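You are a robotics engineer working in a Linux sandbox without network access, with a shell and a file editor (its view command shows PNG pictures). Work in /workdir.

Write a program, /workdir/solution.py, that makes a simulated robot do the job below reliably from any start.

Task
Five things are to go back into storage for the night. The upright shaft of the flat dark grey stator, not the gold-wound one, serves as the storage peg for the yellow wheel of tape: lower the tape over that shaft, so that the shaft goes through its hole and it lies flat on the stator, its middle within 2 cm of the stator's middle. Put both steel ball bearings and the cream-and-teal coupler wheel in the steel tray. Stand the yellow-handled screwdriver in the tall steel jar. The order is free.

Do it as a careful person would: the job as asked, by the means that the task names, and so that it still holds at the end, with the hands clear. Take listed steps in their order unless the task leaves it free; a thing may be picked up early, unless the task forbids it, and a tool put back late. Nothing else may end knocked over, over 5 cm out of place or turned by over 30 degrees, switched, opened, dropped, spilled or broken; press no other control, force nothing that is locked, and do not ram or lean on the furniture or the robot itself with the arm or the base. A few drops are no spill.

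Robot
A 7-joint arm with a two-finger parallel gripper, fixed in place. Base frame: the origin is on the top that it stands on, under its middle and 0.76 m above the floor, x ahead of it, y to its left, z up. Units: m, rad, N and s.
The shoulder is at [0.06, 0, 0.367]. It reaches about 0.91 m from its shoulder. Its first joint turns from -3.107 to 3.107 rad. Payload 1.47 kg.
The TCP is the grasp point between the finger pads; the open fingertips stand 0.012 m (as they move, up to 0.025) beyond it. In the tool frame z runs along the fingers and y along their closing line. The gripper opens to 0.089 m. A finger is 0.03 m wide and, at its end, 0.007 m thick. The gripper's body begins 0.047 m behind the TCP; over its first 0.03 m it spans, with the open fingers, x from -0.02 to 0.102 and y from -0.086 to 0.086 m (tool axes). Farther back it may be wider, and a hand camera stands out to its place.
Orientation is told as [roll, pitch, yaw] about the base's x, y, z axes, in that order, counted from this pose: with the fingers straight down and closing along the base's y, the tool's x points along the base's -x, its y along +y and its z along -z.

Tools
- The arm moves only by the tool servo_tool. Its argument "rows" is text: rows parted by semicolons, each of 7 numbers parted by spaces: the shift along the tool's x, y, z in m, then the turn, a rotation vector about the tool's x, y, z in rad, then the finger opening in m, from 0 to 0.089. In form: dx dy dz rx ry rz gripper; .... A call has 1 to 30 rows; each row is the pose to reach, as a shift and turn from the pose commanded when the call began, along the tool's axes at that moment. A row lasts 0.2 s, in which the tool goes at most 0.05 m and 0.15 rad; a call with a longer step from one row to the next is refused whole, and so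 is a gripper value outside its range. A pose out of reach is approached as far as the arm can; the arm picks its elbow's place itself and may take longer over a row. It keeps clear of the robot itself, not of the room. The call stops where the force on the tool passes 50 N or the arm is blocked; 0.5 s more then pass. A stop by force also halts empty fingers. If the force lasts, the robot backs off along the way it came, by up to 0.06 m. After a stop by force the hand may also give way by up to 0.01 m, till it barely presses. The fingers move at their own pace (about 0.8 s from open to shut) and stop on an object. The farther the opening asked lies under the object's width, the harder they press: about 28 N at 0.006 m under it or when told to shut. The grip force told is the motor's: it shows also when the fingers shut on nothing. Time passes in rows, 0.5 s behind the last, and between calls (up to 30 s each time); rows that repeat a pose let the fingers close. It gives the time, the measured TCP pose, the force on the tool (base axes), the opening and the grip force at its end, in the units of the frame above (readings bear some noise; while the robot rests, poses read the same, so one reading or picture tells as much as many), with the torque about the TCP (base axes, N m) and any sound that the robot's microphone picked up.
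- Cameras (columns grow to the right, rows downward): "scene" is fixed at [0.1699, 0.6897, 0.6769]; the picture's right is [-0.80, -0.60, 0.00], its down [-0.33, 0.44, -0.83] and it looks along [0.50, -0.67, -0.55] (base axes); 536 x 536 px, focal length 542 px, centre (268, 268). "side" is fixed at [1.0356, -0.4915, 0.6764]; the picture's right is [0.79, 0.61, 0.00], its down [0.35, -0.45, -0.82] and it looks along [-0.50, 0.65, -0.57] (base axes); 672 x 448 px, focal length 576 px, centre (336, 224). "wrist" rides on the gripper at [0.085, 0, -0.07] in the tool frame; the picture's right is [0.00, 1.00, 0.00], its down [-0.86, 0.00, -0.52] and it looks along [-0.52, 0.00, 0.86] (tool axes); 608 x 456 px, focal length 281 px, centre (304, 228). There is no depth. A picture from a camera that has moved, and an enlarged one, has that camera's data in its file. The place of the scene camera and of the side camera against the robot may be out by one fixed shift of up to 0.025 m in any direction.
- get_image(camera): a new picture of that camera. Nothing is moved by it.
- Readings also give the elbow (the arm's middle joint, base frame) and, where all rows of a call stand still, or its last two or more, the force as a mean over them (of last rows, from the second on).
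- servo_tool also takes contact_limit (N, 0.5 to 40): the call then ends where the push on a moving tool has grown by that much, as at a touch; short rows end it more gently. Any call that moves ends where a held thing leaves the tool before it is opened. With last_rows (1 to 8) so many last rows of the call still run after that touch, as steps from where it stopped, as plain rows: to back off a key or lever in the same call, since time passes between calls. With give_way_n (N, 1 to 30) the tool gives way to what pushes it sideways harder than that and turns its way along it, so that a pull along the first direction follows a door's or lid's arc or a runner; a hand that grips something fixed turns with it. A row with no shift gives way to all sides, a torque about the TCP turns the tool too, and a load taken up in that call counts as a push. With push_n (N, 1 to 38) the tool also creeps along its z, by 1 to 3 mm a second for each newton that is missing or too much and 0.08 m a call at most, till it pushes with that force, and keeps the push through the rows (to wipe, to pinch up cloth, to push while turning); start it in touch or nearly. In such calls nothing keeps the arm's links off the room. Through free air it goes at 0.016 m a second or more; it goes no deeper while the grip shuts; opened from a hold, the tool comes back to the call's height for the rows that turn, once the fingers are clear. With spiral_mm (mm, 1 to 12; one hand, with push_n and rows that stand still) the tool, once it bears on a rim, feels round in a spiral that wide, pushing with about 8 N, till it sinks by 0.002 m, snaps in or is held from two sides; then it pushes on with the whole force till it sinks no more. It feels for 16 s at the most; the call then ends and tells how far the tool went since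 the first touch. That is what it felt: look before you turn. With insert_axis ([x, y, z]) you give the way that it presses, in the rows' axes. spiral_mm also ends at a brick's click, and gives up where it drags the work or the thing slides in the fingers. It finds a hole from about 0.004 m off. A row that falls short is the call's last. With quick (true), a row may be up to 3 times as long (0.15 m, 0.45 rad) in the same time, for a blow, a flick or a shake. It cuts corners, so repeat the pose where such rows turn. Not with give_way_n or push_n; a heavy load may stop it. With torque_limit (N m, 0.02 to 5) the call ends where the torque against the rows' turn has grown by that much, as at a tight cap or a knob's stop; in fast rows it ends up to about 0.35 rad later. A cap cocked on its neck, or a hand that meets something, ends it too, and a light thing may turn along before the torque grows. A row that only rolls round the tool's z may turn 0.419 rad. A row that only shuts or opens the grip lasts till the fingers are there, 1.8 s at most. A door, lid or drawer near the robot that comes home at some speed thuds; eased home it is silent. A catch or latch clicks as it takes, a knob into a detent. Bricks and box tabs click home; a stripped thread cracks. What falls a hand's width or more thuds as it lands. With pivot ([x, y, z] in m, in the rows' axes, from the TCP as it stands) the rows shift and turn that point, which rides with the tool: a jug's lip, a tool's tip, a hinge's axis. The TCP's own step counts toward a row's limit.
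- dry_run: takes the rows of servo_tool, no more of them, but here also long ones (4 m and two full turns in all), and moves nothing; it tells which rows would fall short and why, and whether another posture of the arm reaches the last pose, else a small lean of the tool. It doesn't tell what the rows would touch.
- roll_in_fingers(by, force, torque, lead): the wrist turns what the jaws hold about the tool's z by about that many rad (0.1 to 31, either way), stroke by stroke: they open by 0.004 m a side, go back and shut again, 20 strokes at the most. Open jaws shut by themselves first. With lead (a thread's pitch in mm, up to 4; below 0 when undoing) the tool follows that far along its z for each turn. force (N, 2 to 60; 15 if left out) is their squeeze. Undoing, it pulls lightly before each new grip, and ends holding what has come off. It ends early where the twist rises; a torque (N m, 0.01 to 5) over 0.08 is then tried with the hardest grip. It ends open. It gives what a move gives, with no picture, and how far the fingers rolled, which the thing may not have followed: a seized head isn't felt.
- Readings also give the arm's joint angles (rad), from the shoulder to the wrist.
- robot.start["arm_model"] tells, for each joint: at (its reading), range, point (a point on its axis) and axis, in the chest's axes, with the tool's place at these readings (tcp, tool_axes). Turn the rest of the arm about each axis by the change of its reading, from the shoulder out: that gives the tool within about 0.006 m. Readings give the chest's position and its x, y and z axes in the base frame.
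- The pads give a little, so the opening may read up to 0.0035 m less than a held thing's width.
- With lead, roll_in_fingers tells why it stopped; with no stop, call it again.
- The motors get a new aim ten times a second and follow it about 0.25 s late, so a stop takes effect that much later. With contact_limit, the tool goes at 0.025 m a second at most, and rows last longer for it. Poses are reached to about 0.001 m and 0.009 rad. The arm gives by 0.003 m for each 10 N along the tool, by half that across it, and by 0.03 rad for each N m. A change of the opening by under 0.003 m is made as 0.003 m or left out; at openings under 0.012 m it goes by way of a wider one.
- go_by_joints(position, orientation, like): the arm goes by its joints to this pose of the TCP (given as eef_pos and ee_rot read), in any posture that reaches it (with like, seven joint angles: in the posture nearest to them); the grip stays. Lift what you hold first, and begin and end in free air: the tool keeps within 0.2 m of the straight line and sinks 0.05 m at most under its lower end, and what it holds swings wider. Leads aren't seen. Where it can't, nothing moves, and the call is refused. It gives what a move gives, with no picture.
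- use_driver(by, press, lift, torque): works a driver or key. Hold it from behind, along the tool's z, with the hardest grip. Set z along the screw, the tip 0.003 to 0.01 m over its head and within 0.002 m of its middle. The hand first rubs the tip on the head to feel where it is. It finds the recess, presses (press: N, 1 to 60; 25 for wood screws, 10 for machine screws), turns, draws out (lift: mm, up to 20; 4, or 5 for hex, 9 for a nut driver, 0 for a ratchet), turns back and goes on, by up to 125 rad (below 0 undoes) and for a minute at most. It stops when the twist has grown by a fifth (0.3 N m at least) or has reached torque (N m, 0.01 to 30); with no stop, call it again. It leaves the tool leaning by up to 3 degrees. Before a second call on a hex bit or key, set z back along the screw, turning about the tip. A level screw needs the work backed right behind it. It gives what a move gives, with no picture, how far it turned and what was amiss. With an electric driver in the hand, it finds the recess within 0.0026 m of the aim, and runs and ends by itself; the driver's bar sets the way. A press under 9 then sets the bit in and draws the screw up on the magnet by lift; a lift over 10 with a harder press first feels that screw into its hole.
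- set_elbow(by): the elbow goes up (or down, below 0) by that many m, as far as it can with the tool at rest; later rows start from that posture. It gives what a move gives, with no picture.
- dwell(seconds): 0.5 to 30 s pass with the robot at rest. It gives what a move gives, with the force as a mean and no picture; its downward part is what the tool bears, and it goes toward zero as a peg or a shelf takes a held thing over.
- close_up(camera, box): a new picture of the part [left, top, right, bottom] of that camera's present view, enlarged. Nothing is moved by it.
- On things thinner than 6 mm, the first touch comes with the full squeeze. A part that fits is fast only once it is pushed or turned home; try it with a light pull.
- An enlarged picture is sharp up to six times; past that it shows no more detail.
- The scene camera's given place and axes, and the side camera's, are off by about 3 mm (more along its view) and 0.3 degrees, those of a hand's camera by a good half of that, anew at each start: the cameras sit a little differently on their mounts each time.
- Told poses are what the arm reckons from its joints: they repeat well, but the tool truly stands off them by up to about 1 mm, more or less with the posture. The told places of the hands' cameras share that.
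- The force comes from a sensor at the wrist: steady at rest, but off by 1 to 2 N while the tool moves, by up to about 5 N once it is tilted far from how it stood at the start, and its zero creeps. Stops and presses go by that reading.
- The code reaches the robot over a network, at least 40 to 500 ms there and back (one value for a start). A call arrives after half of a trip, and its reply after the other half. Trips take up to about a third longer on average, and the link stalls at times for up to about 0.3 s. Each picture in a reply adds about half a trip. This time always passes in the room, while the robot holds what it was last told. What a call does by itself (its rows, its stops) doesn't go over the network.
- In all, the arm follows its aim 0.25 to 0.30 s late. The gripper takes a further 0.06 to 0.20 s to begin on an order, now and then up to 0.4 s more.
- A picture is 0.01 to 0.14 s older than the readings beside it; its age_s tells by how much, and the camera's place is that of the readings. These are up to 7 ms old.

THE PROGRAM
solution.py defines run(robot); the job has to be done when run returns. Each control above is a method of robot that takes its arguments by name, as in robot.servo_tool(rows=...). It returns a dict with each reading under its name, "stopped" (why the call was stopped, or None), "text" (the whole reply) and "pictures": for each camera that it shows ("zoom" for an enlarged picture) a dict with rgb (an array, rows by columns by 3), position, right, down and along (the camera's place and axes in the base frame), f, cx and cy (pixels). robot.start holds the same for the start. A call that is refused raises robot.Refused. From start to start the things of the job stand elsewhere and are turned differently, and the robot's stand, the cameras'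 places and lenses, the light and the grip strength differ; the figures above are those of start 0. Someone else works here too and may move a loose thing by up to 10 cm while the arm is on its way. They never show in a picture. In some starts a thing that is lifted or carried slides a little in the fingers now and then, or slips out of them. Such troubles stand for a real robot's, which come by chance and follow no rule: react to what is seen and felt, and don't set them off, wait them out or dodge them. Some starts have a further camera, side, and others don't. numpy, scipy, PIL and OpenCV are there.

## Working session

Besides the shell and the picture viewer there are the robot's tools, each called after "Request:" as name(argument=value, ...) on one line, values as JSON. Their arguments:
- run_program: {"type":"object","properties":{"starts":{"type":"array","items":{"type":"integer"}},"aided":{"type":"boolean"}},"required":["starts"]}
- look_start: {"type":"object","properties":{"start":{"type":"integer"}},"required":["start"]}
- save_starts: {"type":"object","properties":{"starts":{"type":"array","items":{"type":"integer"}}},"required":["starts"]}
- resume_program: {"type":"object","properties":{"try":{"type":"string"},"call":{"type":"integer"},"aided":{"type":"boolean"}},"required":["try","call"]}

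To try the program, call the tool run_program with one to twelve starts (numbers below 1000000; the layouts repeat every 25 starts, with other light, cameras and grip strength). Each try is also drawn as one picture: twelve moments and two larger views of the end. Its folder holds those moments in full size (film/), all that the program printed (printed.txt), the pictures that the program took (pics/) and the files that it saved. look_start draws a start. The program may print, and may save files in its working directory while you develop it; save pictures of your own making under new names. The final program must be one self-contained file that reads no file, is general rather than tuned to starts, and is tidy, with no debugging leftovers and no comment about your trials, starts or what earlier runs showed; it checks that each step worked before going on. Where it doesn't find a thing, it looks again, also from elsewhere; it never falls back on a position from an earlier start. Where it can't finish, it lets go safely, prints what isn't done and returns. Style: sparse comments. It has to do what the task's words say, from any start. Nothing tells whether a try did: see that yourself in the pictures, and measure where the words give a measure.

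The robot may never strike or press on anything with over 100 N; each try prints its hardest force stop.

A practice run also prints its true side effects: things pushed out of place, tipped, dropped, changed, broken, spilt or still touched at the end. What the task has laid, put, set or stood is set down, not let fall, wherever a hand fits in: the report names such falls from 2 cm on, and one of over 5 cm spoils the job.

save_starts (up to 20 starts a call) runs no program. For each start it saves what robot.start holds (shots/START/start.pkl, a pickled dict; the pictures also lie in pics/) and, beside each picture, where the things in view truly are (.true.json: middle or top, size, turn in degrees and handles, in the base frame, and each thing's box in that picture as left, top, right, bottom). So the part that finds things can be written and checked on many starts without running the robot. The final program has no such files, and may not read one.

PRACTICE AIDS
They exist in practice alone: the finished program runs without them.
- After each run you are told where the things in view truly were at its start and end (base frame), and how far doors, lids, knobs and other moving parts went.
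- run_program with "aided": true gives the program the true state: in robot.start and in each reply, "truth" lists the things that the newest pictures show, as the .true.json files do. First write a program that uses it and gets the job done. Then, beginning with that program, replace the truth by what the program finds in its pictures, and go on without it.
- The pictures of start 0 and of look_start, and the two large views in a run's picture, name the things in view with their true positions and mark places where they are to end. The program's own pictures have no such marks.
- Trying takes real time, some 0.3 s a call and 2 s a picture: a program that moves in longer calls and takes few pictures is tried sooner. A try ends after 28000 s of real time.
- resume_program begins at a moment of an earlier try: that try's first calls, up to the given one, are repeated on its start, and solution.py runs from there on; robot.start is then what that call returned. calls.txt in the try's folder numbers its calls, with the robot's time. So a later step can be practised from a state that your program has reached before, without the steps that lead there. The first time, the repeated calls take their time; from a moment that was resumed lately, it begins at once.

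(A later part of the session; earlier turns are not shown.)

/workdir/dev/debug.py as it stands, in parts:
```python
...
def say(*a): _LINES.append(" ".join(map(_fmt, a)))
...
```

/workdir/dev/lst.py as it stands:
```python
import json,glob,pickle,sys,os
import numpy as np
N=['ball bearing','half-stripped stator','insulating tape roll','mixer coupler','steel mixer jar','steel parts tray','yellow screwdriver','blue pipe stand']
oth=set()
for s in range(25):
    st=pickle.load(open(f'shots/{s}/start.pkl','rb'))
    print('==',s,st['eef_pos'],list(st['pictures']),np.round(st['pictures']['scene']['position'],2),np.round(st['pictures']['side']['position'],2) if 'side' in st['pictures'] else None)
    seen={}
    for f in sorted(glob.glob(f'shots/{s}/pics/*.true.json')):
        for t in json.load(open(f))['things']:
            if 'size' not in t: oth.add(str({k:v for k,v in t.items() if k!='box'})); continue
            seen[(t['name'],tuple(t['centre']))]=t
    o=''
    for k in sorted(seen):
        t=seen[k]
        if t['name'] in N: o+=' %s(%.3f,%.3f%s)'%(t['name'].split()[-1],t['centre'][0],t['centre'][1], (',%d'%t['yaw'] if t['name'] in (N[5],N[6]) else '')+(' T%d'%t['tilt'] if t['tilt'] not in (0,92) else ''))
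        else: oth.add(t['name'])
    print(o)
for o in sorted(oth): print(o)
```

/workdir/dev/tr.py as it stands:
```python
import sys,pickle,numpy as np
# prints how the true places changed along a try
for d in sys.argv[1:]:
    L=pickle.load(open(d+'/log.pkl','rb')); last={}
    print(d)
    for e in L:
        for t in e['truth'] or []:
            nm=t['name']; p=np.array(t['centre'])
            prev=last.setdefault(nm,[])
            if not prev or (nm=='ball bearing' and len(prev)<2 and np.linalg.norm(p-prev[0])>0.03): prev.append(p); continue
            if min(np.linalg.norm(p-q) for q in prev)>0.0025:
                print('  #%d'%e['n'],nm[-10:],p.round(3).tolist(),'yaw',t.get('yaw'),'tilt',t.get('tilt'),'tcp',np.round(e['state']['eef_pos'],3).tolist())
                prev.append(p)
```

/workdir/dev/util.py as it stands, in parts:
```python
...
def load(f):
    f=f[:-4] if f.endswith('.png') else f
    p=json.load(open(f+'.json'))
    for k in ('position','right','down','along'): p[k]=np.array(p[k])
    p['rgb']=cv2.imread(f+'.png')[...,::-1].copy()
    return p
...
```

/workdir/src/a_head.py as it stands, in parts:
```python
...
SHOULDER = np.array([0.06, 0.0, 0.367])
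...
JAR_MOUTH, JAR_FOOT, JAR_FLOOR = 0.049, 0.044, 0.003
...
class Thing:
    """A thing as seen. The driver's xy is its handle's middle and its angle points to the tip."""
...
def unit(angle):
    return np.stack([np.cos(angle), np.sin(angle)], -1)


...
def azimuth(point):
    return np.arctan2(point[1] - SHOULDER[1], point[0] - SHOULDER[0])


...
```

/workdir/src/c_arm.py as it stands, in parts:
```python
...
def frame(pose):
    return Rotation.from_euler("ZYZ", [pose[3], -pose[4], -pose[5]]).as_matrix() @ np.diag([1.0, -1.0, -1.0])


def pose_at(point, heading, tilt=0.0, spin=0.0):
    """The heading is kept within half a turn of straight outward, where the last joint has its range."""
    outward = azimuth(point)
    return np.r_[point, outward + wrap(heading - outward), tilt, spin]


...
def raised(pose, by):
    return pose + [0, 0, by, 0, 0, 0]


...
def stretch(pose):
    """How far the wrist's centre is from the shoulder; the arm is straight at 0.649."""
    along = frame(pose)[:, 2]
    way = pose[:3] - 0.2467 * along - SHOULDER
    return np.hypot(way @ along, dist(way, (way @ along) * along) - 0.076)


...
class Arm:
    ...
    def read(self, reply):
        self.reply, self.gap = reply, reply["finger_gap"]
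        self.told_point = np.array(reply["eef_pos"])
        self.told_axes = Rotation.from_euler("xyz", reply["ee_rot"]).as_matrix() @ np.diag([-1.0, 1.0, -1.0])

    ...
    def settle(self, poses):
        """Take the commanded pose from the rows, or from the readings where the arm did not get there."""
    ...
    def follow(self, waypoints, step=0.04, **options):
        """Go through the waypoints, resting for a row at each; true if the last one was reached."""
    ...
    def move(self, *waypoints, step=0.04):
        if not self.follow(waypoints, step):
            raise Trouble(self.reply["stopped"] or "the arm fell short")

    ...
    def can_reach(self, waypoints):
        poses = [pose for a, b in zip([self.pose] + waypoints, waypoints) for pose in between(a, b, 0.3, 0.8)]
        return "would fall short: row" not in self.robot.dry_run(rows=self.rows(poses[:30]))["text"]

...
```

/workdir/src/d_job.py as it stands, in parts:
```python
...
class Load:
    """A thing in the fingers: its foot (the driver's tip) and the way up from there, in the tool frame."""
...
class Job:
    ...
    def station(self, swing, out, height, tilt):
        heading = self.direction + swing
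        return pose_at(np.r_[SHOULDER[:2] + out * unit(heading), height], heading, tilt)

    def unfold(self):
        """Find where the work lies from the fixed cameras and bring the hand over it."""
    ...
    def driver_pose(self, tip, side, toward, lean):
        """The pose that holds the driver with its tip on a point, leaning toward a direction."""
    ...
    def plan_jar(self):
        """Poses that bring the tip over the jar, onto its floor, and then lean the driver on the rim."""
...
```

View /workdir/v/a.png

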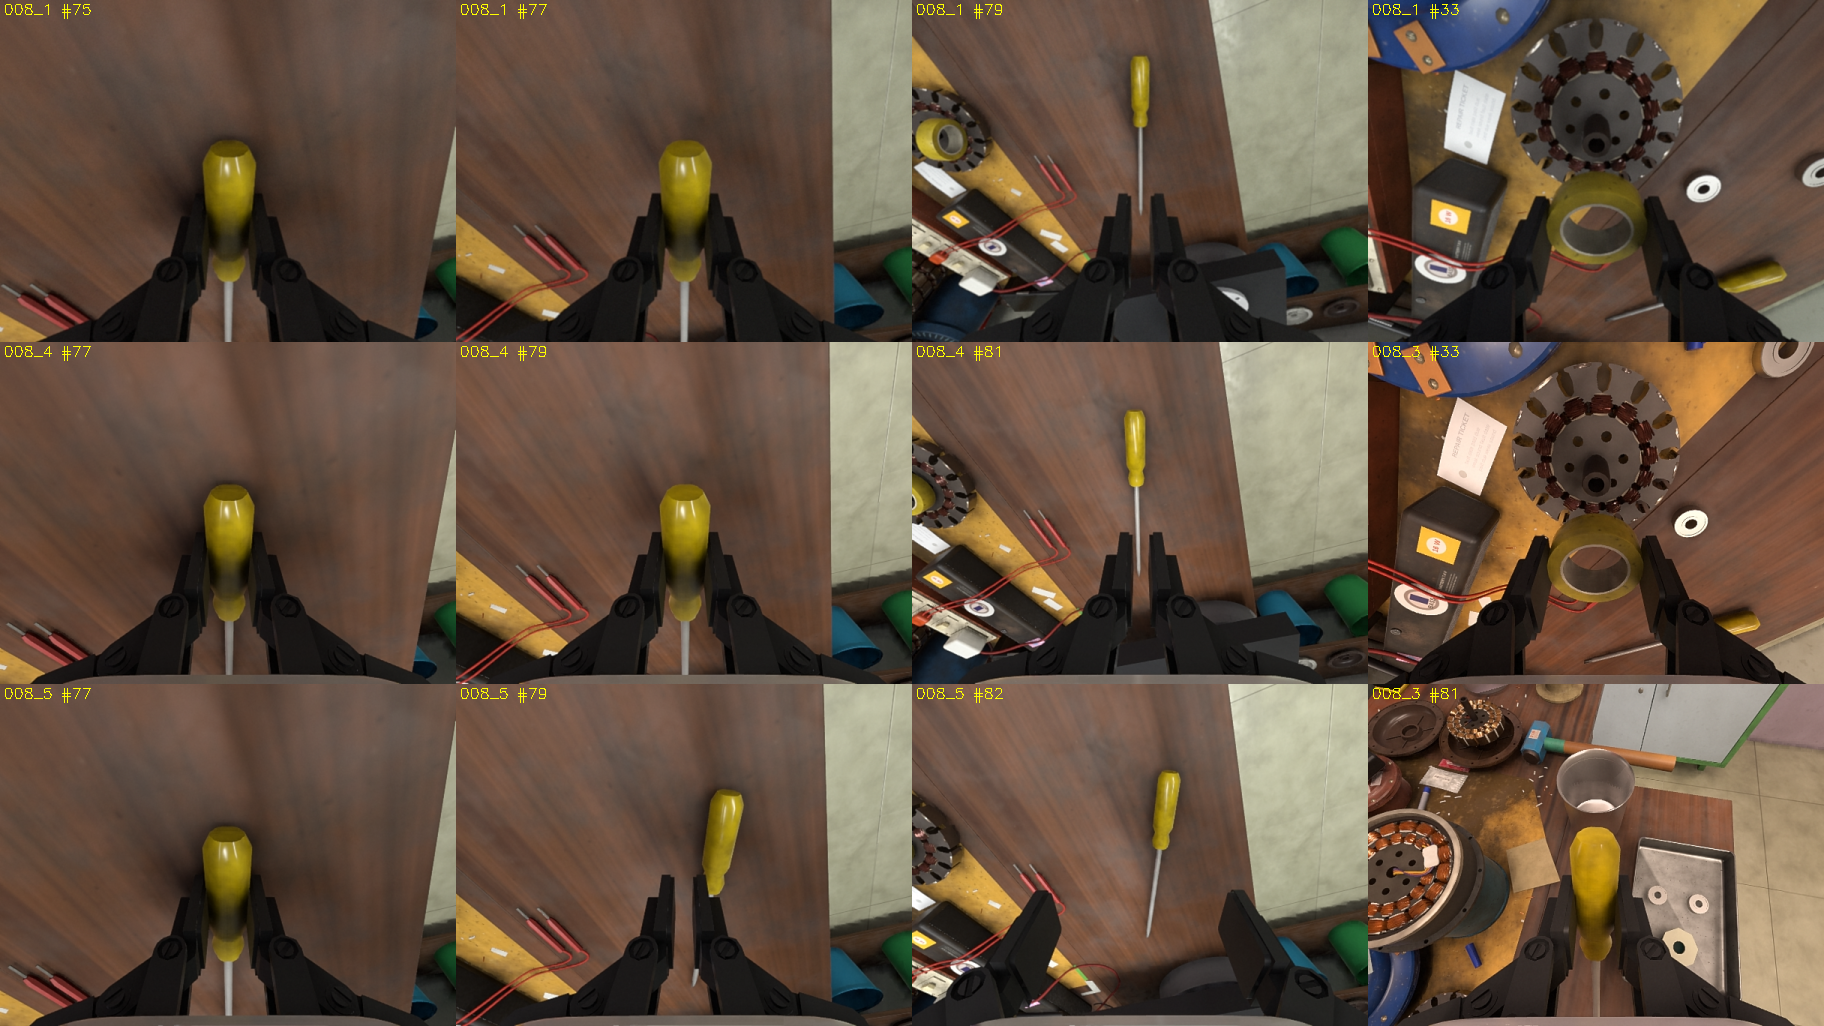

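```bash
cd /workdir; python3 dev/tr.py runs/008_start2 runs/008_start4 runs/008_start5 runs/008_start6 | grep -v -e clipping -e offcut -e 'test ' | cut -c1-110; python3 dev/lst.py | cut -c1-200; python3 - <<'E'
import pickle
s=pickle.load(open('/workdir/shots/0/start.pkl','rb'))
for j in s['arm_model']['joints']: print(j)
print({k:v for k,v in s['arm_model'].items() if k!='joints'})
E
```

```text
runs/008_start2
  #18 er coupler [0.78, -0.031, 0.065] yaw -160.0 tilt 6 tcp [0.778, -0.031, 0.084]
  #23 er coupler [0.779, -0.031, 0.017] yaw -159.0 tilt 0 tcp [0.777, -0.031, 0.126]
  #33  tape roll [0.564, 0.172, 0.089] yaw -159.0 tilt 0 tcp [0.56, 0.171, 0.108]
  #35  tape roll [0.597, 0.185, 0.089] yaw -159.0 tilt 0 tcp [0.594, 0.184, 0.108]
  #39  tape roll [0.598, 0.185, 0.034] yaw -160.0 tilt 0 tcp [0.594, 0.183, 0.143]
  #49 ll bearing [0.846, -0.006, 0.061] yaw -52.0 tilt 23 tcp [0.837, -0.009, 0.08]
  #54 ll bearing [0.847, -0.008, 0.009] yaw -52.0 tilt 0 tcp [0.837, -0.01, 0.122]
  #64 ll bearing [0.831, -0.061, 0.062] yaw -149.0 tilt 23 tcp [0.822, -0.057, 0.08]
  #69 ll bearing [0.831, -0.062, 0.009] yaw -155.0 tilt 0 tcp [0.822, -0.058, 0.122]
  #79 crewdriver [0.432, 0.035, 0.068] yaw 70.0 tilt 92 tcp [0.513, 0.006, 0.086]
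  #81 crewdriver [0.602, 0.099, 0.169] yaw 100.0 tilt 144 tcp [0.641, 0.106, 0.248]
  #83 crewdriver [0.847, 0.095, 0.268] yaw 100.0 tilt 160 tcp [0.837, 0.063, 0.35]
  #86 crewdriver [0.844, 0.102, 0.224] yaw 101.0 tilt 160 tcp [0.836, 0.07, 0.306]
  #89 crewdriver [0.853, 0.107, 0.111] yaw 130.0 tilt 140 tcp [0.836, 0.07, 0.386]
runs/008_start4
  #18 er coupler [0.728, 0.008, 0.057] yaw -11.0 tilt 0 tcp [0.729, 0.007, 0.082]
  #23 er coupler [0.729, 0.008, 0.017] yaw -11.0 tilt 0 tcp [0.729, 0.007, 0.131]
  #33  tape roll [0.458, 0.272, 0.088] yaw 4.0 tilt 0 tcp [0.46, 0.273, 0.107]
  #35  tape roll [0.489, 0.284, 0.088] yaw 4.0 tilt 0 tcp [0.492, 0.285, 0.107]
  #39  tape roll [0.489, 0.284, 0.034] yaw 4.0 tilt 0 tcp [0.491, 0.285, 0.143]
  #49 ll bearing [0.798, 0.006, 0.058] yaw 37.0 tilt 12 tcp [0.797, 0.006, 0.08]
  #54 ll bearing [0.797, 0.006, 0.009] yaw 33.0 tilt 0 tcp [0.796, 0.006, 0.124]
  #64 ll bearing [0.767, -0.037, 0.055] yaw 3.0 tilt 6 tcp [0.766, -0.037, 0.077]
  #69 ll bearing [0.768, -0.038, 0.009] yaw -3.0 tilt 0 tcp [0.766, -0.038, 0.121]
  #79 crewdriver [0.333, 0.036, 0.068] yaw 70.0 tilt 92 tcp [0.416, 0.006, 0.086]
  #81 crewdriver [0.35, 0.035, 0.008] yaw 71.0 tilt 92 tcp [0.417, 0.006, 0.197]
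runs/008_start5
  #18 er coupler [0.667, -0.021, 0.063] yaw -42.0 tilt 0 tcp [0.668, -0.023, 0.082]
  #23 er coupler [0.666, -0.022, 0.017] yaw -42.0 tilt 0 tcp [0.669, -0.024, 0.126]
  #33  tape roll [0.463, 0.262, 0.088] yaw -41.0 tilt 0 tcp [0.465, 0.262, 0.107]
  #35  tape roll [0.49, 0.284, 0.087] yaw -41.0 tilt 0 tcp [0.492, 0.284, 0.107]
  #39  tape roll [0.491, 0.284, 0.034] yaw -41.0 tilt 0 tcp [0.492, 0.284, 0.144]
  #49 ll bearing [0.724, 0.026, 0.054] yaw 78.0 tilt 0 tcp [0.721, 0.018, 0.079]
  #54 ll bearing [0.725, 0.027, 0.009] yaw 78.0 tilt 0 tcp [0.721, 0.018, 0.124]
  #64 ll bearing [0.755, -0.024, 0.055] yaw -13.0 tilt 0 tcp [0.756, -0.025, 0.076]
  #69 ll bearing [0.755, -0.025, 0.009] yaw -13.0 tilt 0 tcp [0.755, -0.025, 0.12]
  #79 crewdriver [0.328, 0.015, 0.008] yaw -118.0 tilt 92 tcp [0.417, 0.005, 0.088]
runs/008_start6
  #18 er coupler [0.713, -0.009, 0.063] yaw 4.0 tilt 0 tcp [0.713, -0.007, 0.082]
  #23 er coupler [0.715, -0.009, 0.017] yaw 4.0 tilt 0 tcp [0.714, -0.008, 0.125]
  #33  tape roll [0.505, 0.273, 0.088] yaw -5.0 tilt 0 tcp [0.503, 0.274, 0.107]
  #35  tape roll [0.541, 0.283, 0.088] yaw -5.0 tilt 0 tcp [0.539, 0.284, 0.106]
  #39  tape roll [0.541, 0.284, 0.034] yaw -5.0 tilt 0 tcp [0.539, 0.284, 0.143]
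  #49 ll bearing [0.786, -0.009, 0.056] yaw -103.0 tilt 6 tcp [0.783, -0.007, 0.078]
  #54 ll bearing [0.786, -0.009, 0.009] yaw -104.0 tilt 0 tcp [0.782, -0.007, 0.12]
  #64 ll bearing [0.753, -0.059, 0.055] yaw 97.0 tilt 1 tcp [0.753, -0.057, 0.076]
  #69 ll bearing [0.753, -0.059, 0.009] yaw 97.0 tilt 0 tcp [0.752, -0.057, 0.119]
  #79 crewdriver [0.383, 0.035, 0.068] yaw 70.0 tilt 92 tcp [0.463, 0.007, 0.087]
  #81 crewdriver [0.655, 0.128, 0.172] yaw 102.0 tilt 144 tcp [0.692, 0.137, 0.25]
  #83 crewdriver [0.89, 0.132, 0.271] yaw 97.0 tilt 160 tcp [0.877, 0.102, 0.351]
  #87 crewdriver [0.889, 0.152, 0.131] yaw 97.0 tilt 160 tcp [0.875, 0.121, 0.211]
  #89 crewdriver [0.889, 0.142, 0.118] yaw 96.0 tilt 147 tcp [0.878, 0.093, 0.189]
  #91 crewdriver [0.889, 0.139, 0.113] yaw 96.0 tilt 143 tcp [0.878, 0.093, 0.189]
== 0 [0.4147, -0.2064, 0.397] ['scene', 'wrist', 'side'] [0.17 0.69 0.68] [ 1.04 -0.49  0.68]
 bearing(0.405,0.128) bearing(0.569,0.166) stand(0.735,0.338) stator(0.540,0.284) roll(0.717,0.129) coupler(0.610,0.090) jar(0.903,0.180) tray(0.770,-0.010,90) screwdriver(0.383,0.036,70)
== 1 [0.3623, 0.0351, 0.4145] ['scene', 'wrist', 'side'] [ 1.04 -0.33  0.76] [0.17 1.04 0.97]
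 bearing(0.488,0.160) bearing(0.560,0.085) stand(0.685,0.338) stator(0.490,0.284) roll(0.657,0.151) coupler(0.541,-0.049) jar(0.837,0.182) tray(0.753,0.003,97) screwdriver(0.333,0.036,70)
== 2 [0.3914, 0.3632, 0.3968] ['scene', 'wrist', 'side'] [ 1.06 -0.23  0.86] [ 0.45 -0.4   0.86]
 bearing(0.371,0.154) bearing(0.466,0.129) stand(0.785,0.338) stator(0.598,0.187) roll(0.726,0.201) coupler(0.624,0.043) jar(0.840,0.148 T2) tray(0.839,-0.028,108) screwdriver(0.433,0.036,70)
== 3 [0.4112, -0.1834, 0.4198] ['scene', 'wrist', 'side'] [0.06 0.62 0.72] [ 1.07 -0.4   0.72]
 bearing(0.498,0.173) bearing(0.622,0.234) stand(0.685,0.338) stator(0.490,0.284) roll(0.624,0.155) coupler(0.561,0.052) jar(0.863,0.151) tray(0.720,-0.010,90) screwdriver(0.333,0.036,70)
== 4 [0.4445, 0.1285, 0.3346] ['scene', 'wrist', 'side'] [ 1.18 -0.19  0.76] [ 0.47 -0.54  0.77]
 bearing(0.402,0.129) bearing(0.606,0.062) stand(0.726,0.356) stator(0.490,0.284) roll(0.643,0.187) coupler(0.585,-0.064) jar(0.868,0.170) tray(0.781,-0.011,89) screwdriver(0.333,0.036,70)
== 5 [0.3653, -0.2483, 0.3862] ['scene', 'wrist', 'side'] [ 0.99 -0.29  0.85] [-0.14  0.65  1.03]
 bearing(0.455,0.145) bearing(0.642,0.231) stand(0.685,0.338) stator(0.490,0.284) roll(0.521,0.116) coupler(0.488,-0.081) jar(0.845,0.175) tray(0.720,-0.010,90) screwdriver(0.333,0.036,70)
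== 6 [0.3764, -0.2695, 0.3881] ['scene', 'wrist', 'side'] [ 1.09 -0.7   1.02] [0.89 0.48 0.92]
 bearing(0.493,-0.071) bearing(0.591,-0.009) stand(0.735,0.338) stator(0.540,0.284) roll(0.619,0.151) coupler(0.563,0.057) jar(0.890,0.180) tray(0.770,-0.010,90) screwdriver(0.383,0.036,70)
== 7 [0.386, -0.2559, 0.4275] ['scene', 'wrist', 'side'] [ 1.36 -0.05  0.74] [ 0.51 -0.64  0.74]
 bearing(0.362,0.213) bearing(0.633,-0.042) stand(0.860,0.342 T1) stator(0.591,0.252) roll(0.732,0.211) coupler(0.727,0.122) jar(0.924,0.165) tray(0.825,-0.041,-94) screwdriver(0.433,0.036,70)
== 8 [0.148, -0.364, 0.3406] ['scene', 'wrist', 'side'] [-0.02 -0.78  0.76] [0.52 0.37 0.78]
 bearing(0.330,-0.447) bearing(0.353,-0.353) stand(0.723,-0.245) stator(0.547,-0.146) roll(0.609,-0.292) coupler(0.483,-0.268) jar(0.588,-0.657) tray(0.468,-0.511,136) screwdriver(0.261,-0.210,25)
== 9 [0.4613, 0.0343, 0.367] ['scene', 'wrist', 'side'] [ 0.22 -0.45  0.65] [ 0.91 -0.29  0.87]
 bearing(0.330,0.182) bearing(0.630,0.013) stand(0.785,0.338) stator(0.590,0.284) roll(0.737,0.161) coupler(0.636,-0.064) jar(0.840,0.148 T2) tray(0.820,-0.010,90) screwdriver(0.433,0.036,70)
== 10 [0.4539, -0.0916, 0.3531] ['scene', 'wrist', 'side'] [ 0.57 -0.58  0.72] [ 1.26 -0.13  0.72]
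 bearing(0.363,0.127) bearing(0.408,-0.062) stand(0.685,0.338) stator(0.490,0.284) roll(0.628,0.173) coupler(0.518,-0.014) jar(0.869,0.174) tray(0.839,0.004,-91) screwdriver(0.333,0.036,70)
== 11 [0.3697, 0.0652, 0.4037] ['scene', 'wrist', 'side'] [ 0.6  -0.44  0.82] [ 1.31 -0.58  0.85]
 bearing(0.370,0.133) bearing(0.538,-0.083) stand(0.785,0.338) stator(0.590,0.284) roll(0.671,0.127) coupler(0.649,0.045) jar(0.804,0.138) tray(0.820,-0.010,90) screwdriver(0.433,0.036,70)
== 12 [0.4413, 0.0155, 0.3339] ['scene', 'wrist', 'side'] [ 0.15 -0.84  0.86] [-0.12 -1.36  1.33]
 bearing(0.272,-0.044) bearing(0.487,-0.324) stand(0.653,-0.245) stator(0.477,-0.145) roll(0.261,-0.423) coupler(0.192,-0.378) jar(0.683,-0.491) tray(0.412,-0.514,-120) screwdriver(0.191,-0.210,25)
== 13 [0.4563, 0.2765, 0.4418] ['scene', 'wrist', 'side'] [ 0.86 -0.31  0.95] [ 0.39 -0.59  0.66]
 bearing(0.608,0.169) bearing(0.664,0.107) stand(0.894,0.359 T1) stator(0.590,0.284) roll(0.714,0.192) coupler(0.606,-0.080) jar(0.848,0.154 T2) tray(0.836,-0.025,72) screwdriver(0.433,0.036,70)
== 14 [0.3722, 0.1226, 0.3917] ['scene', 'wrist', 'side'] [ 1.11 -0.26  0.72] [ 0.17 -0.41  0.72]
 bearing(0.290,0.151) bearing(0.582,0.158) stand(0.735,0.338) stator(0.540,0.284) roll(0.613,0.080) coupler(0.529,-0.085) jar(0.761,0.154 T2) tray(0.770,-0.010,90) screwdriver(0.383,0.036,70)
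== 15 [0.4602, -0.0498, 0.4065] ['scene', 'wrist', 'side'] [ 0.51 -0.42  0.88] [0.23 0.7  0.68]
 bearing(0.624,-0.017) bearing(0.733,0.180) stand(0.785,0.288) stator(0.594,0.182) roll(0.718,0.069) coupler(0.611,-0.108) jar(0.886,0.096) tray(0.820,-0.060,90) screwdriver(0.433,-0.014,70)
== 16 [0.2739, 0.4249, 0.3469] ['scene', 'wrist', 'side'] [ 0.29 -0.3   0.93] [ 0.93 -0.34  0.84]
 bearing(0.273,0.199) bearing(0.608,0.162) stand(0.685,0.338) stator(0.490,0.284) roll(0.742,0.149) coupler(0.528,-0.025) jar(0.854,0.193) tray(0.719,-0.021,84) screwdriver(0.333,0.036,70)
== 17 [0.3785, -0.2663, 0.43] ['scene', 'wrist', 'side'] [ 0.87 -0.65  0.64] [1.35 0.03 0.64]
 bearing(0.509,0.097) bearing(0.668,0.116) stand(0.735,0.288) stator(0.540,0.234) roll(0.593,-0.075) coupler(0.603,0.000) jar(0.878,0.108) tray(0.770,-0.060,90) screwdriver(0.383,-0.014,70)
== 18 [0.3607, 0.0122, 0.4177] ['scene', 'wrist', 'side'] [0.85 1.04 1.01] [ 0.96 -0.68  1.01]
 bearing(0.441,-0.086) bearing(0.482,0.169) stand(0.762,0.353 T1) stator(0.490,0.284) roll(0.514,0.093) coupler(0.562,-0.074) jar(0.853,0.151) tray(0.732,-0.025,98) screwdriver(0.333,0.036,70)
== 19 [0.3562, 0.3546, 0.339] ['scene', 'wrist', 'side'] [ 0.63 -0.6   0.64] [0.44 0.9  0.64]
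 bearing(0.278,0.188) bearing(0.557,0.104) stand(0.685,0.338) stator(0.490,0.284) roll(0.629,0.110) coupler(0.542,-0.003) jar(0.818,0.146) tray(0.731,-0.021,88) screwdriver(0.333,0.036,70)
== 20 [0.3965, -0.2097, 0.4103] ['scene', 'wrist', 'side'] [ 1.   -0.5   0.66] [ 0.4  -0.94  0.84]
 bearing(0.453,0.160) bearing(0.517,0.076) stand(0.685,0.338) stator(0.490,0.284) roll(0.649,0.177) coupler(0.533,-0.080) jar(0.854,0.173) tray(0.720,-0.010,90) screwdriver(0.333,0.036,70)
== 21 [0.4388, -0.1858, 0.4023] ['scene', 'wrist', 'side'] [ 0.58 -0.61  0.66] [0.17 0.66 0.69]
 bearing(0.600,-0.007) bearing(0.772,0.173) stand(0.822,0.355) stator(0.590,0.284) roll(0.612,0.110) coupler(0.650,-0.089) jar(0.915,0.142) tray(0.820,-0.010,90) screwdriver(0.433,0.036,70)
== 22 [0.4434, -0.1336, 0.3332] ['scene', 'wrist', 'side'] [ 1.23 -0.66  0.85] [1.27 0.08 0.72]
 bearing(0.430,0.110) bearing(0.549,0.002) stand(0.685,0.338) stator(0.490,0.284) roll(0.619,0.205) coupler(0.655,0.115) jar(0.849,0.156) tray(0.720,-0.010,90) screwdriver(0.333,0.036,70)
== 23 [0.376, 0.1079, 0.3455] ['scene', 'wrist', 'side'] [ 0.83 -0.55  0.65] [ 0.13 -0.79  0.82]
 bearing(0.282,0.136) bearing(0.509,0.141) stand(0.735,0.338) stator(0.540,0.284) roll(0.682,0.128) coupler(0.595,0.018) jar(0.869,0.150) tray(0.770,-0.010,90) screwdriver(0.383,0.036,70)
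== 24 [0.4696, 0.2546, 0.4021] ['scene', 'wrist', 'side'] [ 0.55 -0.53  1.2 ] [0.84 0.61 0.91]
 bearing(0.650,0.019) bearing(0.662,0.163) stand(0.832,0.353 T1) stator(0.590,0.284) roll(0.736,0.126) coupler(0.621,-0.050) jar(0.840,0.148 T2) tray(0.820,-0.010,90) screwdriver(0.433,0.036,70)
110 mm eight-pole stator
110 mm old stator
124 mm burnt stator
124 mm rewound stator
130 mm burnt stator
130 mm old stator
130 mm rewound stator
charging cable plug
marker cap
split pin packet
test bulb
test probe
{'name': 'blue motor shaft', 'centre': [0.549, 0.415, 0.077], 'handles': [[0.542, 0.431, 0.096]], 'moves': 'turns', 'axis': [0.0, 0.0, 1.0], 'pivot': [0.542, 0.431, 0.056], 'now': -0.0, 'shut_open': [
{'name': 'charging cable', 'centre': [0.244, 0.256, 0.029], 'corners': [[0.295, 0.405, 0.063], [0.178, 0.184, 0.006], [0.248, 0.172, 0.002], [0.304, 0.409, 0.063]], 'top_z': 0.063}
{'name': 'slot paper offcut', 'centre': [0.291, 0.268, 0.0], 'corners': [[0.301, 0.288, 0.0], [0.27, 0.26, 0.0], [0.28, 0.248, 0.0], [0.312, 0.276, 0.0]], 'top_z': 0.001, 'own_corners': [[0.28, 0.248,
{'name': 'sound bar power key', 'centre': [0.273, 0.341, 0.05], 'handles': [[0.273, 0.341, 0.052]], 'moves': 'slides', 'axis': [0.0, 0.0, -1.0], 'now': -0.0, 'shut_open': [0.0, 0.002]}
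{'name': 'stator shaft', 'centre': [0.49, 0.284, 0.046], 'moves': 'slides', 'axis': [0.0, 0.0, -1.0], 'now': 0.0, 'shut_open': [0.0, 0.01]}
{'name': 'stator shaft', 'centre': [0.54, 0.284, 0.046], 'moves': 'slides', 'axis': [0.0, 0.0, -1.0], 'now': 0.0, 'shut_open': [0.0, 0.01]}
{'name': 'stator shaft', 'centre': [0.59, 0.284, 0.046], 'moves': 'slides', 'axis': [0.0, 0.0, -1.0], 'now': 0.0, 'shut_open': [0.0, 0.01]}
{'name': 'stator shaft', 'centre': [0.594, 0.182, 0.046], 'moves': 'slides', 'axis': [0.0, 0.0, -1.0], 'now': 0.0, 'shut_open': [0.0, 0.01]}
{'name': 'test lead', 'centre': [0.31, 0.288, 0.028], 'corners': [[0.308, 0.425, 0.056], [0.308, 0.425, 0.056], [0.313, 0.169, 0.002], [0.33, 0.168, 0.003]], 'top_z': 0.056}
{'name': 'test lead', 'centre': [0.319, 0.298, 0.03], 'corners': [[0.316, 0.426, 0.056], [0.316, 0.426, 0.056], [0.32, 0.188, 0.002], [0.337, 0.188, 0.003]], 'top_z': 0.056}
{'name': 'test lead', 'centre': [0.36, 0.288, 0.028], 'corners': [[0.358, 0.425, 0.056], [0.358, 0.425, 0.056], [0.363, 0.169, 0.002], [0.38, 0.168, 0.003]], 'top_z': 0.056}
{'name': 'test lead', 'centre': [0.369, 0.298, 0.03], 'corners': [[0.366, 0.426, 0.056], [0.366, 0.426, 0.056], [0.37, 0.188, 0.002], [0.387, 0.188, 0.003]], 'top_z': 0.056}
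{'name': 'test lead', 'centre': [0.41, 0.288, 0.028], 'corners': [[0.408, 0.425, 0.056], [0.408, 0.425, 0.056], [0.413, 0.169, 0.002], [0.43, 0.168, 0.003]], 'top_z': 0.056}
{'name': 'test lead', 'centre': [0.419, 0.298, 0.03], 'corners': [[0.416, 0.426, 0.056], [0.416, 0.426, 0.056], [0.42, 0.188, 0.002], [0.437, 0.188, 0.003]], 'top_z': 0.056}Traceback (most recent call last):
  File "<stdin>", line 3, in <module>
KeyError: 'joints'
```

```bash
cd /workdir; python3 - <<'E'
import pickle
s=pickle.load(open('/workdir/shots/0/start.pkl','rb'))
print(s['arm_model'])
E
cat src/a_head.py src/b_see.py src/c_arm.py src/d_job.py > solution.py; cat >> solution.py <<'E'

def jump2(arm, pose, like):
    orientation = Rotation.from_matrix(frame(pose) @ np.diag([-1.0, 1.0, -1.0])).as_euler("xyz")
    arm.read(arm.robot.go_by_joints(position=pose[:3].tolist(), orientation=orientation.tolist(), like=like))
    say(arm.reply["text"][:200].replace("\n"," "))
    arm.settle([pose])

def run(robot):
    job = Job(robot); arm = job.arm
    job.unfold()
    job.load = Load("driver", np.array([-0.224, 0, 0.024]), np.array([1, 0, -0.03]) / np.hypot(1, 0.03))
    for xy in ((0.924, 0.165), (0.76, 0.154), (0.85, 0.19)):
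        job.things = [Thing("jar", np.array(xy))]
        entry, floor, rest = job.plan_jar()
        say("JAR", xy, entry)
        arm.move(pose_at(np.array([0.5, 0.0, 0.2]), -0.35))
        az = azimuth(xy)
        view = pose_at(np.r_[np.array(xy) - 0.16 * unit(az), 0.28], az, 0.5)
        arm.move(view)
        say("reach by rows", arm.can_reach([entry, floor, rest]))
        near = entry + np.r_[-0.06 * unit(az), 0.03, 0, 0, 0]
        try:
            jump2(arm, near, [float(az), 0.6, 0.0, 1.6, 0.0, -0.6, 0.0])
        except robot.Refused as e:
            say("refused", e)
        say("reach after jump", arm.can_reach([entry, floor, rest]))
        arm.follow([entry])
        if xy[0] > 0.9:
            arm.follow([floor]); arm.follow([rest]); arm.follow([rest - np.r_[0.07 * frame(rest)[:, 2], 0, 0, 0]]); arm.follow([raised(arm.pose, 0.15)])
        jump2(arm, job.station(0, 0.58, 0.34, 0.55), [float(az), 0.0, 0.0, 2.0, 0.0, 0.6, 0.0])
E
cat dev/debug.py >> solution.py
```

```text
{'at': [-0.91996, -0.24888, 0.34924, 2.0834, 0.08919, 1.29364, 2.53684], 'range': [[-3.05433, 3.05433], [-2.02458, 2.05949], [-3.05433, 3.05433], [-0.05236, 3.15905], [-3.05433, 3.05433], [-1.65806, 3.10669], [-3.05433, 3.05433]], 'point': [[0.06, 0.0, 0.0], [0.06, 0.0, 0.0], [0.0163, 0.0574, 0.284], [0.0595, 0.0303, 0.2962], [0.3518, -0.1634, 0.2767], [0.3518, -0.1634, 0.2767], [0.4144, -0.2065, 0.1797]], 'axis': [[0.0, 0.0, 1.0], [0.7956, 0.6059, 0.0], [-0.1492, 0.196, 0.9692], [0.5466, 0.8332, -0.0843], [0.7913, -0.5468, -0.2736], [0.5688, 0.8225, 0.0014], [0.0008, 0.0011, -1.0]], 'slides': [False, False, False, False, False, False, False], 'tcp': [0.4145, -0.2064, 0.0299], 'tool_axes': [[-1.0, 0.0003, -0.0008], [0.0003, 1.0, 0.0011], [0.0008, 0.0011, -1.0]]}
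```

Request:
run_program(starts=[7])

```text
start 7: the program ran to its end; ended at 32 s after 13 calls; force stops 0; side effects: none; picture: runs/009_start7/film.png
truly, at the start (base frame, m): insulating tape roll middle [0.732, 0.211, 0.009], turned 163.0 degrees; half-stripped stator middle [0.591, 0.252, 0.013], turned 84.0 degrees; ball bearing middle [0.362, 0.213, 0.005], turned 148.0 degrees; steel parts tray middle [0.825, -0.041, 0.018], turned -94.0 degrees; ball bearing middle [0.633, -0.042, 0.005], turned 67.0 degrees; mixer coupler middle [0.727, 0.122, 0.013], turned -62.0 degrees; yellow screwdriver middle [0.433, 0.036, 0.008], turned 70.0 degrees; steel mixer jar middle [0.924, 0.165, 0.061], turned 66.0 degrees; blue pipe stand middle [0.86, 0.342, 0.049], turned 89.0 degrees
truly, at the end (base frame, m): insulating tape roll middle [0.732, 0.211, 0.009], turned 163.0 degrees; half-stripped stator middle [0.591, 0.252, 0.013], turned 84.0 degrees; ball bearing middle [0.362, 0.213, 0.005], turned 148.0 degrees; steel parts tray middle [0.825, -0.041, 0.018], turned -94.0 degrees; ball bearing middle [0.633, -0.042, 0.005], turned 67.0 degrees; mixer coupler middle [0.727, 0.122, 0.013], turned -62.0 degrees; yellow screwdriver middle [0.433, 0.036, 0.008], turned 70.0 degrees; steel mixer jar middle [0.924, 0.165, 0.061], turned 66.0 degrees; blue pipe stand middle [0.86, 0.342, 0.049], turned 89.0 degrees; 128 mm rewound stator middle [0.854, 0.343, 0.132], turned 89.0 degrees; rotor shell middle [0.854, 0.343, 0.121], turned 89.0 degrees; corrugated card pad middle [0.856, 0.246, 0.001], turned 0.0 degrees; stator shaft middle [0.591, 0.252, 0.046], slid to 0.0 (shut 0.0, open 0.01); marker cap middle [0.698, 0.291, 0.006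], turned -45.0 degrees; blue motor shaft middle [0.649, 0.415, 0.077], turned to -0.0 degrees (shut 0.0, open 360.0)
truly, parts that move: stator shaft slides from 0 (shut) to 10 (open) mm: 0 at the start, 0 to 0 on the way, 0 at the end; blue motor shaft turns from 0 (shut) to 360 (open) degrees: -0 at the start, -0 to -0 on the way, -0 at the end
^^^^^^^^^^^^^
  File "solution.py", line 911, in jump2
    arm.read(arm.robot.go_by_joints(position=pose[:3].tolist(), orientation=orientation.tolist(), like=like))
             ~~~~~~~~~~~~~~~~~~~~~~^^^^^^^^^^^^^^^^^^^^^^^^^^^^^^^^^^^^^^^^^^^^^^^^^^^^^^^^^^^^^^^^^^^^^^^^^
  File "solution.py", line 955, in call
    o = getattr(s.robot, name)(**kw); s.n += 1
           ~~~~~~~~~~~~^^
Refused: it found no way there; nothing moved
```

```bash
cd /workdir; cut -c1-260 runs/009_start7/log.txt | sed 's/F \[[^]]*\] gap [^ ]* [^ ]*//'
```

```text
 #1 servo t 6.1000 [0.3350 -0.2159 0.4299]  q [-0.8, -0.4, 0.1, 2.2, 0.0, 1.4, 2.4] ez 0.65 
 #2 go_by t 10.3000 [0.4698 0.0940 0.3601]  q [-0.3, -0.5, 0.5, 2.4, 0.3, 0.8, -0.2] ez 0.65 
JAR [0.9240 0.1650] [0.891, 0.0933, 0.351, -0.201, 1.5426, 0.3501]
 #3 servo t 13.1000 [0.5000 -0.0008 0.1997]  q [-0.6, 0.1, 0.6, 2.3, -0.1, 0.7, 0.4] ez 0.65 
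 #4 servo t 15.9000 [0.7666 0.1352 0.2799]  q [-0.3, 0.7, 0.6, 1.5, -0.6, 0.6, 0.3] ez 0.57 
 #5 dry_run  every row is in reach
reach by rows True
 #6 go_by t 19.2000 [0.8320 0.0825 0.3802]  q [-0.2, 1.2, 1.0, 1.4, 0.4, -1.1, -0.8] ez 0.46 
time_s: 19.2 eef_pos: [0.832, 0.0825, 0.3802] ee_rot: [-1.489, 1.219, 1.45] wrist_force: [-0.1, 0.3, -0.2] ft_torque: [0.01, -0.01, -0.04] finger_gap: 0.0888 gripper_force: 0.0 joint angles: [-0.213, 
 #7 dry_run  every row is in reach
reach after jump True
 #8 servo t 20.9000 [0.8907 0.0933 0.3510]  q [0.1, 1.4, 0.9, 0.7, 0.4, -0.9, -0.8] ez 0.39 
 #9 servo t 25.1000 [0.8951 0.1132 0.2149]  q [0.7, 2.1, -1.8, 1.0, 1.2, -0.1, 1.2] ez 0.24 
 #10 servo t 26.5000 [0.8890 0.0850 0.1921]  q [0.7, 2.1, -1.7, 1.0, 1.1, -0.2, 1.5] ez 0.24 
 #11 servo t 28.6000 [0.8205 0.0975 0.1939]  q [0.9, 1.8, -1.2, 1.4, 0.9, -0.5, 1.3] ez 0.29 
 #12 servo t 31.4000 [0.8207 0.0982 0.3442]  q [1.0, 1.3, -1.2, 1.7, 0.5, -0.6, 1.3] ez 0.42 
Traceback (most recent call last):
  File "solution.py", line 967, in run
    try: _run(rec)
         ~~~~^^^^^
  File "solution.py", line 937, in run
    jump2(arm, job.station(0, 0.58, 0.34, 0.55), [float(az), 0.0, 0.0, 2.0, 0.0, 0.6, 0.0])
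    ~~~~~^^^^^^^^^^^^^^^^^^^^^^^^^^^^^^^^^^^^^^^^^^^^^^^^^^^^^^^^^^^^^^^^^^^^^^^^^^^^^^^^^^
  File "solution.py", line 911, in jump2
    arm.read(arm.robot.go_by_joints(position=pose[:3].tolist(), orientation=orientation.tolist(), like=like))
             ~~~~~~~~~~~~~~~~~~~~~~^^^^^^^^^^^^^^^^^^^^^^^^^^^^^^^^^^^^^^^^^^^^^^^^^^^^^^^^^^^^^^^^^^^^^^^^^
  File "solution.py", line 955, in call
    o = getattr(s.robot, name)(**kw); s.n += 1
Refused: it found no way there; nothing moved
```

```bash
cd /workdir; cat src/a_head.py src/b_see.py src/c_arm.py src/d_job.py > solution.py; cat >> solution.py <<'E'

def run(robot):
    job = Job(robot); arm = job.arm
    job.unfold()
    az = -0.5
    rest_l = np.arctan2(JAR_FOOT + JAR_MOUTH - 0.014, 0.119)
    for t in (-0.4,):
      axis = np.array([np.cos(t), 0, np.sin(t)])
      job.load = Load("driver", -0.224 * axis + [0, 0, 0.017], axis)
      for r in (0.89, 0.8, 0.72):
        for side, swing in ((1, -0.2), (1, 0.2), (1, 0.6), (-1, 0.2)):
          xy = SHOULDER[:2] + r * unit(az)
          toward = az - side * (np.pi / 2 + swing)
          steps = ((0.0, 0.14, 0.35), (0.02, JAR_FLOOR, 0.35), (JAR_FOOT - 0.006, JAR_FLOOR + 0.002, rest_l))
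          poses = [job.driver_pose(np.r_[xy - back * unit(toward), z], side, toward, lean) for back, z, lean in steps]
          say("CASE", t, r, side, swing, poses[0][3:] - [az, 0, 0], [stretch(p) for p in poses])
          arm.follow([pose_at(np.r_[xy - 0.18 * unit(az), 0.33], az, 0.6)])
          if arm.can_reach(poses):
              for p in poses: arm.follow([p])
              arm.follow([raised(arm.pose, 0.1)])
E
cat dev/debug.py >> solution.py
```

```text
(no output)
```

Request:
run_program(starts=[7], aided=true)

```text
start 7: the program ran to its end; ended at 156 s after 70 calls; force stops 0; side effects: none; picture: runs/010_start7/film.png
truly, at the start (base frame, m): insulating tape roll middle [0.732, 0.211, 0.009], turned 163.0 degrees; half-stripped stator middle [0.591, 0.252, 0.013], turned 84.0 degrees; ball bearing middle [0.362, 0.213, 0.005], turned 148.0 degrees; steel parts tray middle [0.825, -0.041, 0.018], turned -94.0 degrees; ball bearing middle [0.633, -0.042, 0.005], turned 67.0 degrees; mixer coupler middle [0.727, 0.122, 0.013], turned -62.0 degrees; yellow screwdriver middle [0.433, 0.036, 0.008], turned 70.0 degrees; steel mixer jar middle [0.924, 0.165, 0.061], turned 66.0 degrees; blue pipe stand middle [0.86, 0.342, 0.049], turned 89.0 degrees
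truly, at the end (base frame, m): insulating tape roll middle [0.732, 0.211, 0.009], turned 163.0 degrees; half-stripped stator middle [0.591, 0.252, 0.013], turned 84.0 degrees; ball bearing middle [0.362, 0.213, 0.005], turned 148.0 degrees; steel parts tray middle [0.825, -0.041, 0.018], turned -94.0 degrees; ball bearing middle [0.633, -0.042, 0.005], turned 67.0 degrees; mixer coupler middle [0.727, 0.122, 0.013], turned -62.0 degrees; yellow screwdriver middle [0.433, 0.036, 0.008], turned 70.0 degrees; steel mixer jar middle [0.924, 0.165, 0.061], turned 66.0 degrees; blue pipe stand middle [0.86, 0.342, 0.049], turned 89.0 degrees
truly, parts that move: stator shaft slides from 0 (shut) to 10 (open) mm: 0 at the start, 0 to 0 on the way, 0 at the end
```

```bash
cd /workdir; cut -c1-260 runs/010_start7/log.txt | sed -E 's/\[[^]]*\] F \[[^]]*\] gap [^ ]* [^ ]*//; s/servo //; s/000 / /' | grep -v "every row"
```

```text
 #1 t 5.7  q [-0.8, -0.4, 0.1, 2.2, 0.0, 1.4, 2.4] ez 0.65 
 #2 go_by t 9.8  q [-0.3, -0.5, 0.5, 2.4, 0.3, 0.8, -0.2] ez 0.65 
CASE -0.4 0.8900 1 -0.2000 [0.344, 1.1963, 0.3773] [0.6479 0.6465 0.6645]
 #3 t 13.7  q [-0.6, 0.5, 0.2, 1.7, -0.1, 0.4, 0.1] ez 0.61 
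 #4 dry_run  would fall short: row 4 (row 4: the arm is stretched; short by 0.031 m and 0.192 rad; no clear posture reaches the last pose from here)
CASE -0.4 0.8900 1 0.2000 [-0.056, 1.1963, 0.3773] [0.6049 0.6206 0.6219]
 #5 t 15.1  q [-0.6, 0.5, 0.2, 1.7, -0.1, 0.4, 0.1] ez 0.61 
 #7 t 18.3  q [-0.6, 1.0, 0.1, 1.1, -0.0, -0.2, 0.3] ez 0.49 
 #8 t 20.4  q [-0.6, 1.3, 0.0, 1.0, 0.0, -0.3, 0.3] ez 0.40 
 #9 t 22.3  q [-0.8, 1.4, 0.4, 1.0, -0.3, -0.4, 0.4] ez 0.37 
 #10 t 24.3  q [-0.8, 1.1, 0.4, 1.1, -0.2, -0.3, 0.4] ez 0.45 
CASE -0.4 0.8900 1 0.6000 [-0.456, 1.1963, 0.3773] [0.5856 0.6030 0.5882]
 #11 t 27.6  q [-0.7, 0.5, 0.3, 1.7, -0.2, 0.4, 0.2] ez 0.60 
 #13 t 31.4  q [-0.0, 1.0, -0.9, 1.3, -0.3, 0.0, 1.5] ez 0.49 
 #14 t 33.5  q [-0.0, 1.4, -1.0, 1.2, -0.2, -0.1, 1.7] ez 0.39 
 #15 t 35.4  q [0.0, 1.5, -1.1, 1.3, -0.0, -0.3, 1.8] ez 0.37 
 #16 t 37.4  q [-0.0, 1.2, -1.0, 1.4, -0.2, -0.3, 1.7] ez 0.45 
CASE -0.4 0.8900 -1 0.2000 [0.056, 1.1963, -0.3773] [0.6049 0.6206 0.6219]
 #17 t 41.5  q [-0.9, 0.5, 0.5, 1.7, -0.5, 0.5, 0.3] ez 0.60 
 #19 t 44.8  q [-0.4, 1.0, -0.1, 1.0, -0.9, -0.1, 0.5] ez 0.48 
 #20 t 47.0  q [-0.3, 1.3, -0.5, 0.9, -0.6, -0.3, 0.7] ez 0.39 
 #21 t 48.8  q [-0.1, 1.5, -0.9, 1.0, -0.3, -0.4, 0.6] ez 0.36 
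 #22 t 50.7  q [-0.1, 1.2, -0.7, 1.1, -0.5, -0.3, 0.5] ez 0.44 
CASE -0.4 0.8000 1 -0.2000 [0.344, 1.1963, 0.3773] [0.5595 0.5582 0.5776]
 #23 t 53.9  q [-0.9, 0.2, 0.4, 2.1, -0.2, 0.3, 0.2] ez 0.65 
 #25 t 57.8  q [-1.4, 1.1, 1.1, 1.5, -0.3, -0.0, -0.3] ez 0.48 
 #26 t 59.9  q [-1.3, 1.4, 1.0, 1.4, -0.4, -0.2, -0.4] ez 0.40 
 #27 t 61.8  q [-1.4, 1.6, 1.2, 1.3, -0.4, 0.0, -0.5] ez 0.35 
 #28 t 63.6  q [-1.4, 1.3, 1.2, 1.4, -0.3, 0.0, -0.3] ez 0.42 
CASE -0.4 0.8000 1 0.2000 [-0.056, 1.1963, 0.3773] [0.5153 0.5330 0.5347]
 #29 t 67.8  q [-0.9, 0.2, 0.4, 2.1, -0.2, 0.3, 0.2] ez 0.64 
 #31 t 70.9  q [-0.6, 0.7, -0.1, 1.7, -0.3, -0.4, 0.6] ez 0.57 
 #32 t 73.0  q [-0.5, 1.0, -0.2, 1.6, -0.1, -0.6, 0.6] ez 0.49 
 #33 t 74.8  q [-0.7, 1.1, 0.0, 1.6, -0.3, -0.7, 0.8] ez 0.46 
 #34 t 76.7  q [-0.8, 0.8, 0.1, 1.7, -0.4, -0.6, 0.8] ez 0.53 
CASE -0.4 0.8000 1 0.6000 [-0.456, 1.1963, 0.3773] [0.4958 0.5140 0.5005]
 #35 t 80.0  q [-1.2, 0.2, 0.7, 2.1, -0.4, 0.3, 0.3] ez 0.64 
 #37 t 83.8  q [-0.5, 0.5, -0.1, 1.6, -1.9, 0.4, 2.5] ez 0.60 
 #38 t 85.9  q [-0.5, 0.8, -0.0, 1.5, -2.2, 0.5, 2.8] ez 0.54 
 #39 t 87.9  q [-0.9, 0.8, 0.5, 1.7, -2.6, 0.7, 3.1] ez 0.53 
 #40 t 89.7  q [-1.1, 0.7, 0.7, 1.7, -2.4, 0.6, 2.8] ez 0.57 
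CASE -0.4 0.8000 -1 0.2000 [0.056, 1.1963, -0.3773] [0.5153 0.5330 0.5347]
 #41 t 93.6  q [-1.5, 0.4, 1.1, 2.0, -0.7, 0.4, 0.5] ez 0.63 
 #43 t 96.8  q [-1.0, 0.7, 0.7, 1.4, -2.3, 0.2, 1.6] ez 0.56 
 #44 t 98.9  q [-1.0, 1.0, 0.8, 1.4, -2.8, 0.4, 1.8] ez 0.49 
 #45 t 100.8  q [-0.9, 1.0, 0.7, 1.5, -2.8, 0.6, 1.7] ez 0.49 
 #46 t 102.6  q [-0.9, 0.8, 0.7, 1.5, -2.5, 0.5, 1.5] ez 0.54 
CASE -0.4 0.7200 1 -0.2000 [0.344, 1.1963, 0.3773] [0.4814 0.4800 0.5010]
 #47 t 106.0  q [-2.4, 0.2, 1.9, 2.4, -0.5, 0.3, 0.4] ez 0.66 
 #49 t 109.8  q [-1.6, 1.0, 1.1, 1.8, -0.5, -0.2, -0.1] ez 0.52 
 #50 t 112.0  q [-1.5, 1.2, 0.9, 1.8, -0.6, -0.4, -0.2] ez 0.45 
 #51 t 113.9  q [-1.6, 1.5, 1.1, 1.7, -0.7, -0.2, -0.2] ez 0.37 
 #52 t 115.8  q [-1.7, 1.2, 1.2, 1.8, -0.6, -0.1, -0.1] ez 0.44 
CASE -0.4 0.7200 1 0.2000 [-0.056, 1.1963, 0.3773] [0.4357 0.4559 0.4577]
 #53 t 119.9  q [-2.5, 0.2, 2.0, 2.4, -0.4, 0.3, 0.3] ez 0.66 
 #55 t 123.2  q [-0.3, 0.5, -0.5, 2.0, -0.4, -0.6, 0.9] ez 0.60 
 #56 t 125.3  q [-0.2, 0.9, -0.5, 2.0, -0.2, -0.9, 0.8] ez 0.52 
 #57 t 127.2  q [-0.4, 1.0, -0.4, 1.9, -0.3, -1.0, 1.1] ez 0.50 
 #58 t 129.0  q [-0.4, 0.7, -0.4, 2.0, -0.5, -0.8, 1.1] ez 0.57 
CASE -0.4 0.7200 1 0.6000 [-0.456, 1.1963, 0.3773] [0.4160 0.4353 0.4233]
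 #59 t 132.6  q [-2.3, 0.2, 1.8, 2.3, -0.7, 0.3, 0.5] ez 0.65 
 #61 t 136.5  q [-2.6, -0.7, 2.0, 2.1, 0.4, -0.4, 0.8] ez 0.57 
 #62 t 138.6  q [-2.8, -1.1, 2.3, 2.0, 0.5, -0.5, 1.0] ez 0.48 
 #63 t 140.4  q [-2.9, -1.1, 2.4, 2.1, 0.3, -0.8, 1.2] ez 0.48 
 #64 t 142.3  q [-2.8, -0.8, 2.2, 2.2, 0.2, -0.7, 1.2] ez 0.55 
CASE -0.4 0.7200 -1 0.2000 [0.056, 1.1963, -0.3773] [0.4357 0.4559 0.4577]
 #65 t 146.2  q [-2.8, 0.1, 2.3, 2.4, -0.2, 0.2, 0.2] ez 0.66 
 #67 t 150.1  q [-2.6, -0.7, 2.1, 1.8, 2.6, 0.3, -2.4] ez 0.58 
 #68 t 152.2  q [-2.6, -1.0, 2.1, 1.8, 2.9, 0.5, -2.4] ez 0.50 
 #69 t 154.1  q [-2.4, -1.4, 1.9, 1.8, 3.0, 0.5, -2.4] ez 0.41 
 #70 t 156.1  q [-2.4, -1.1, 1.8, 1.8, 2.8, 0.4, -2.3] ez 0.48 
```

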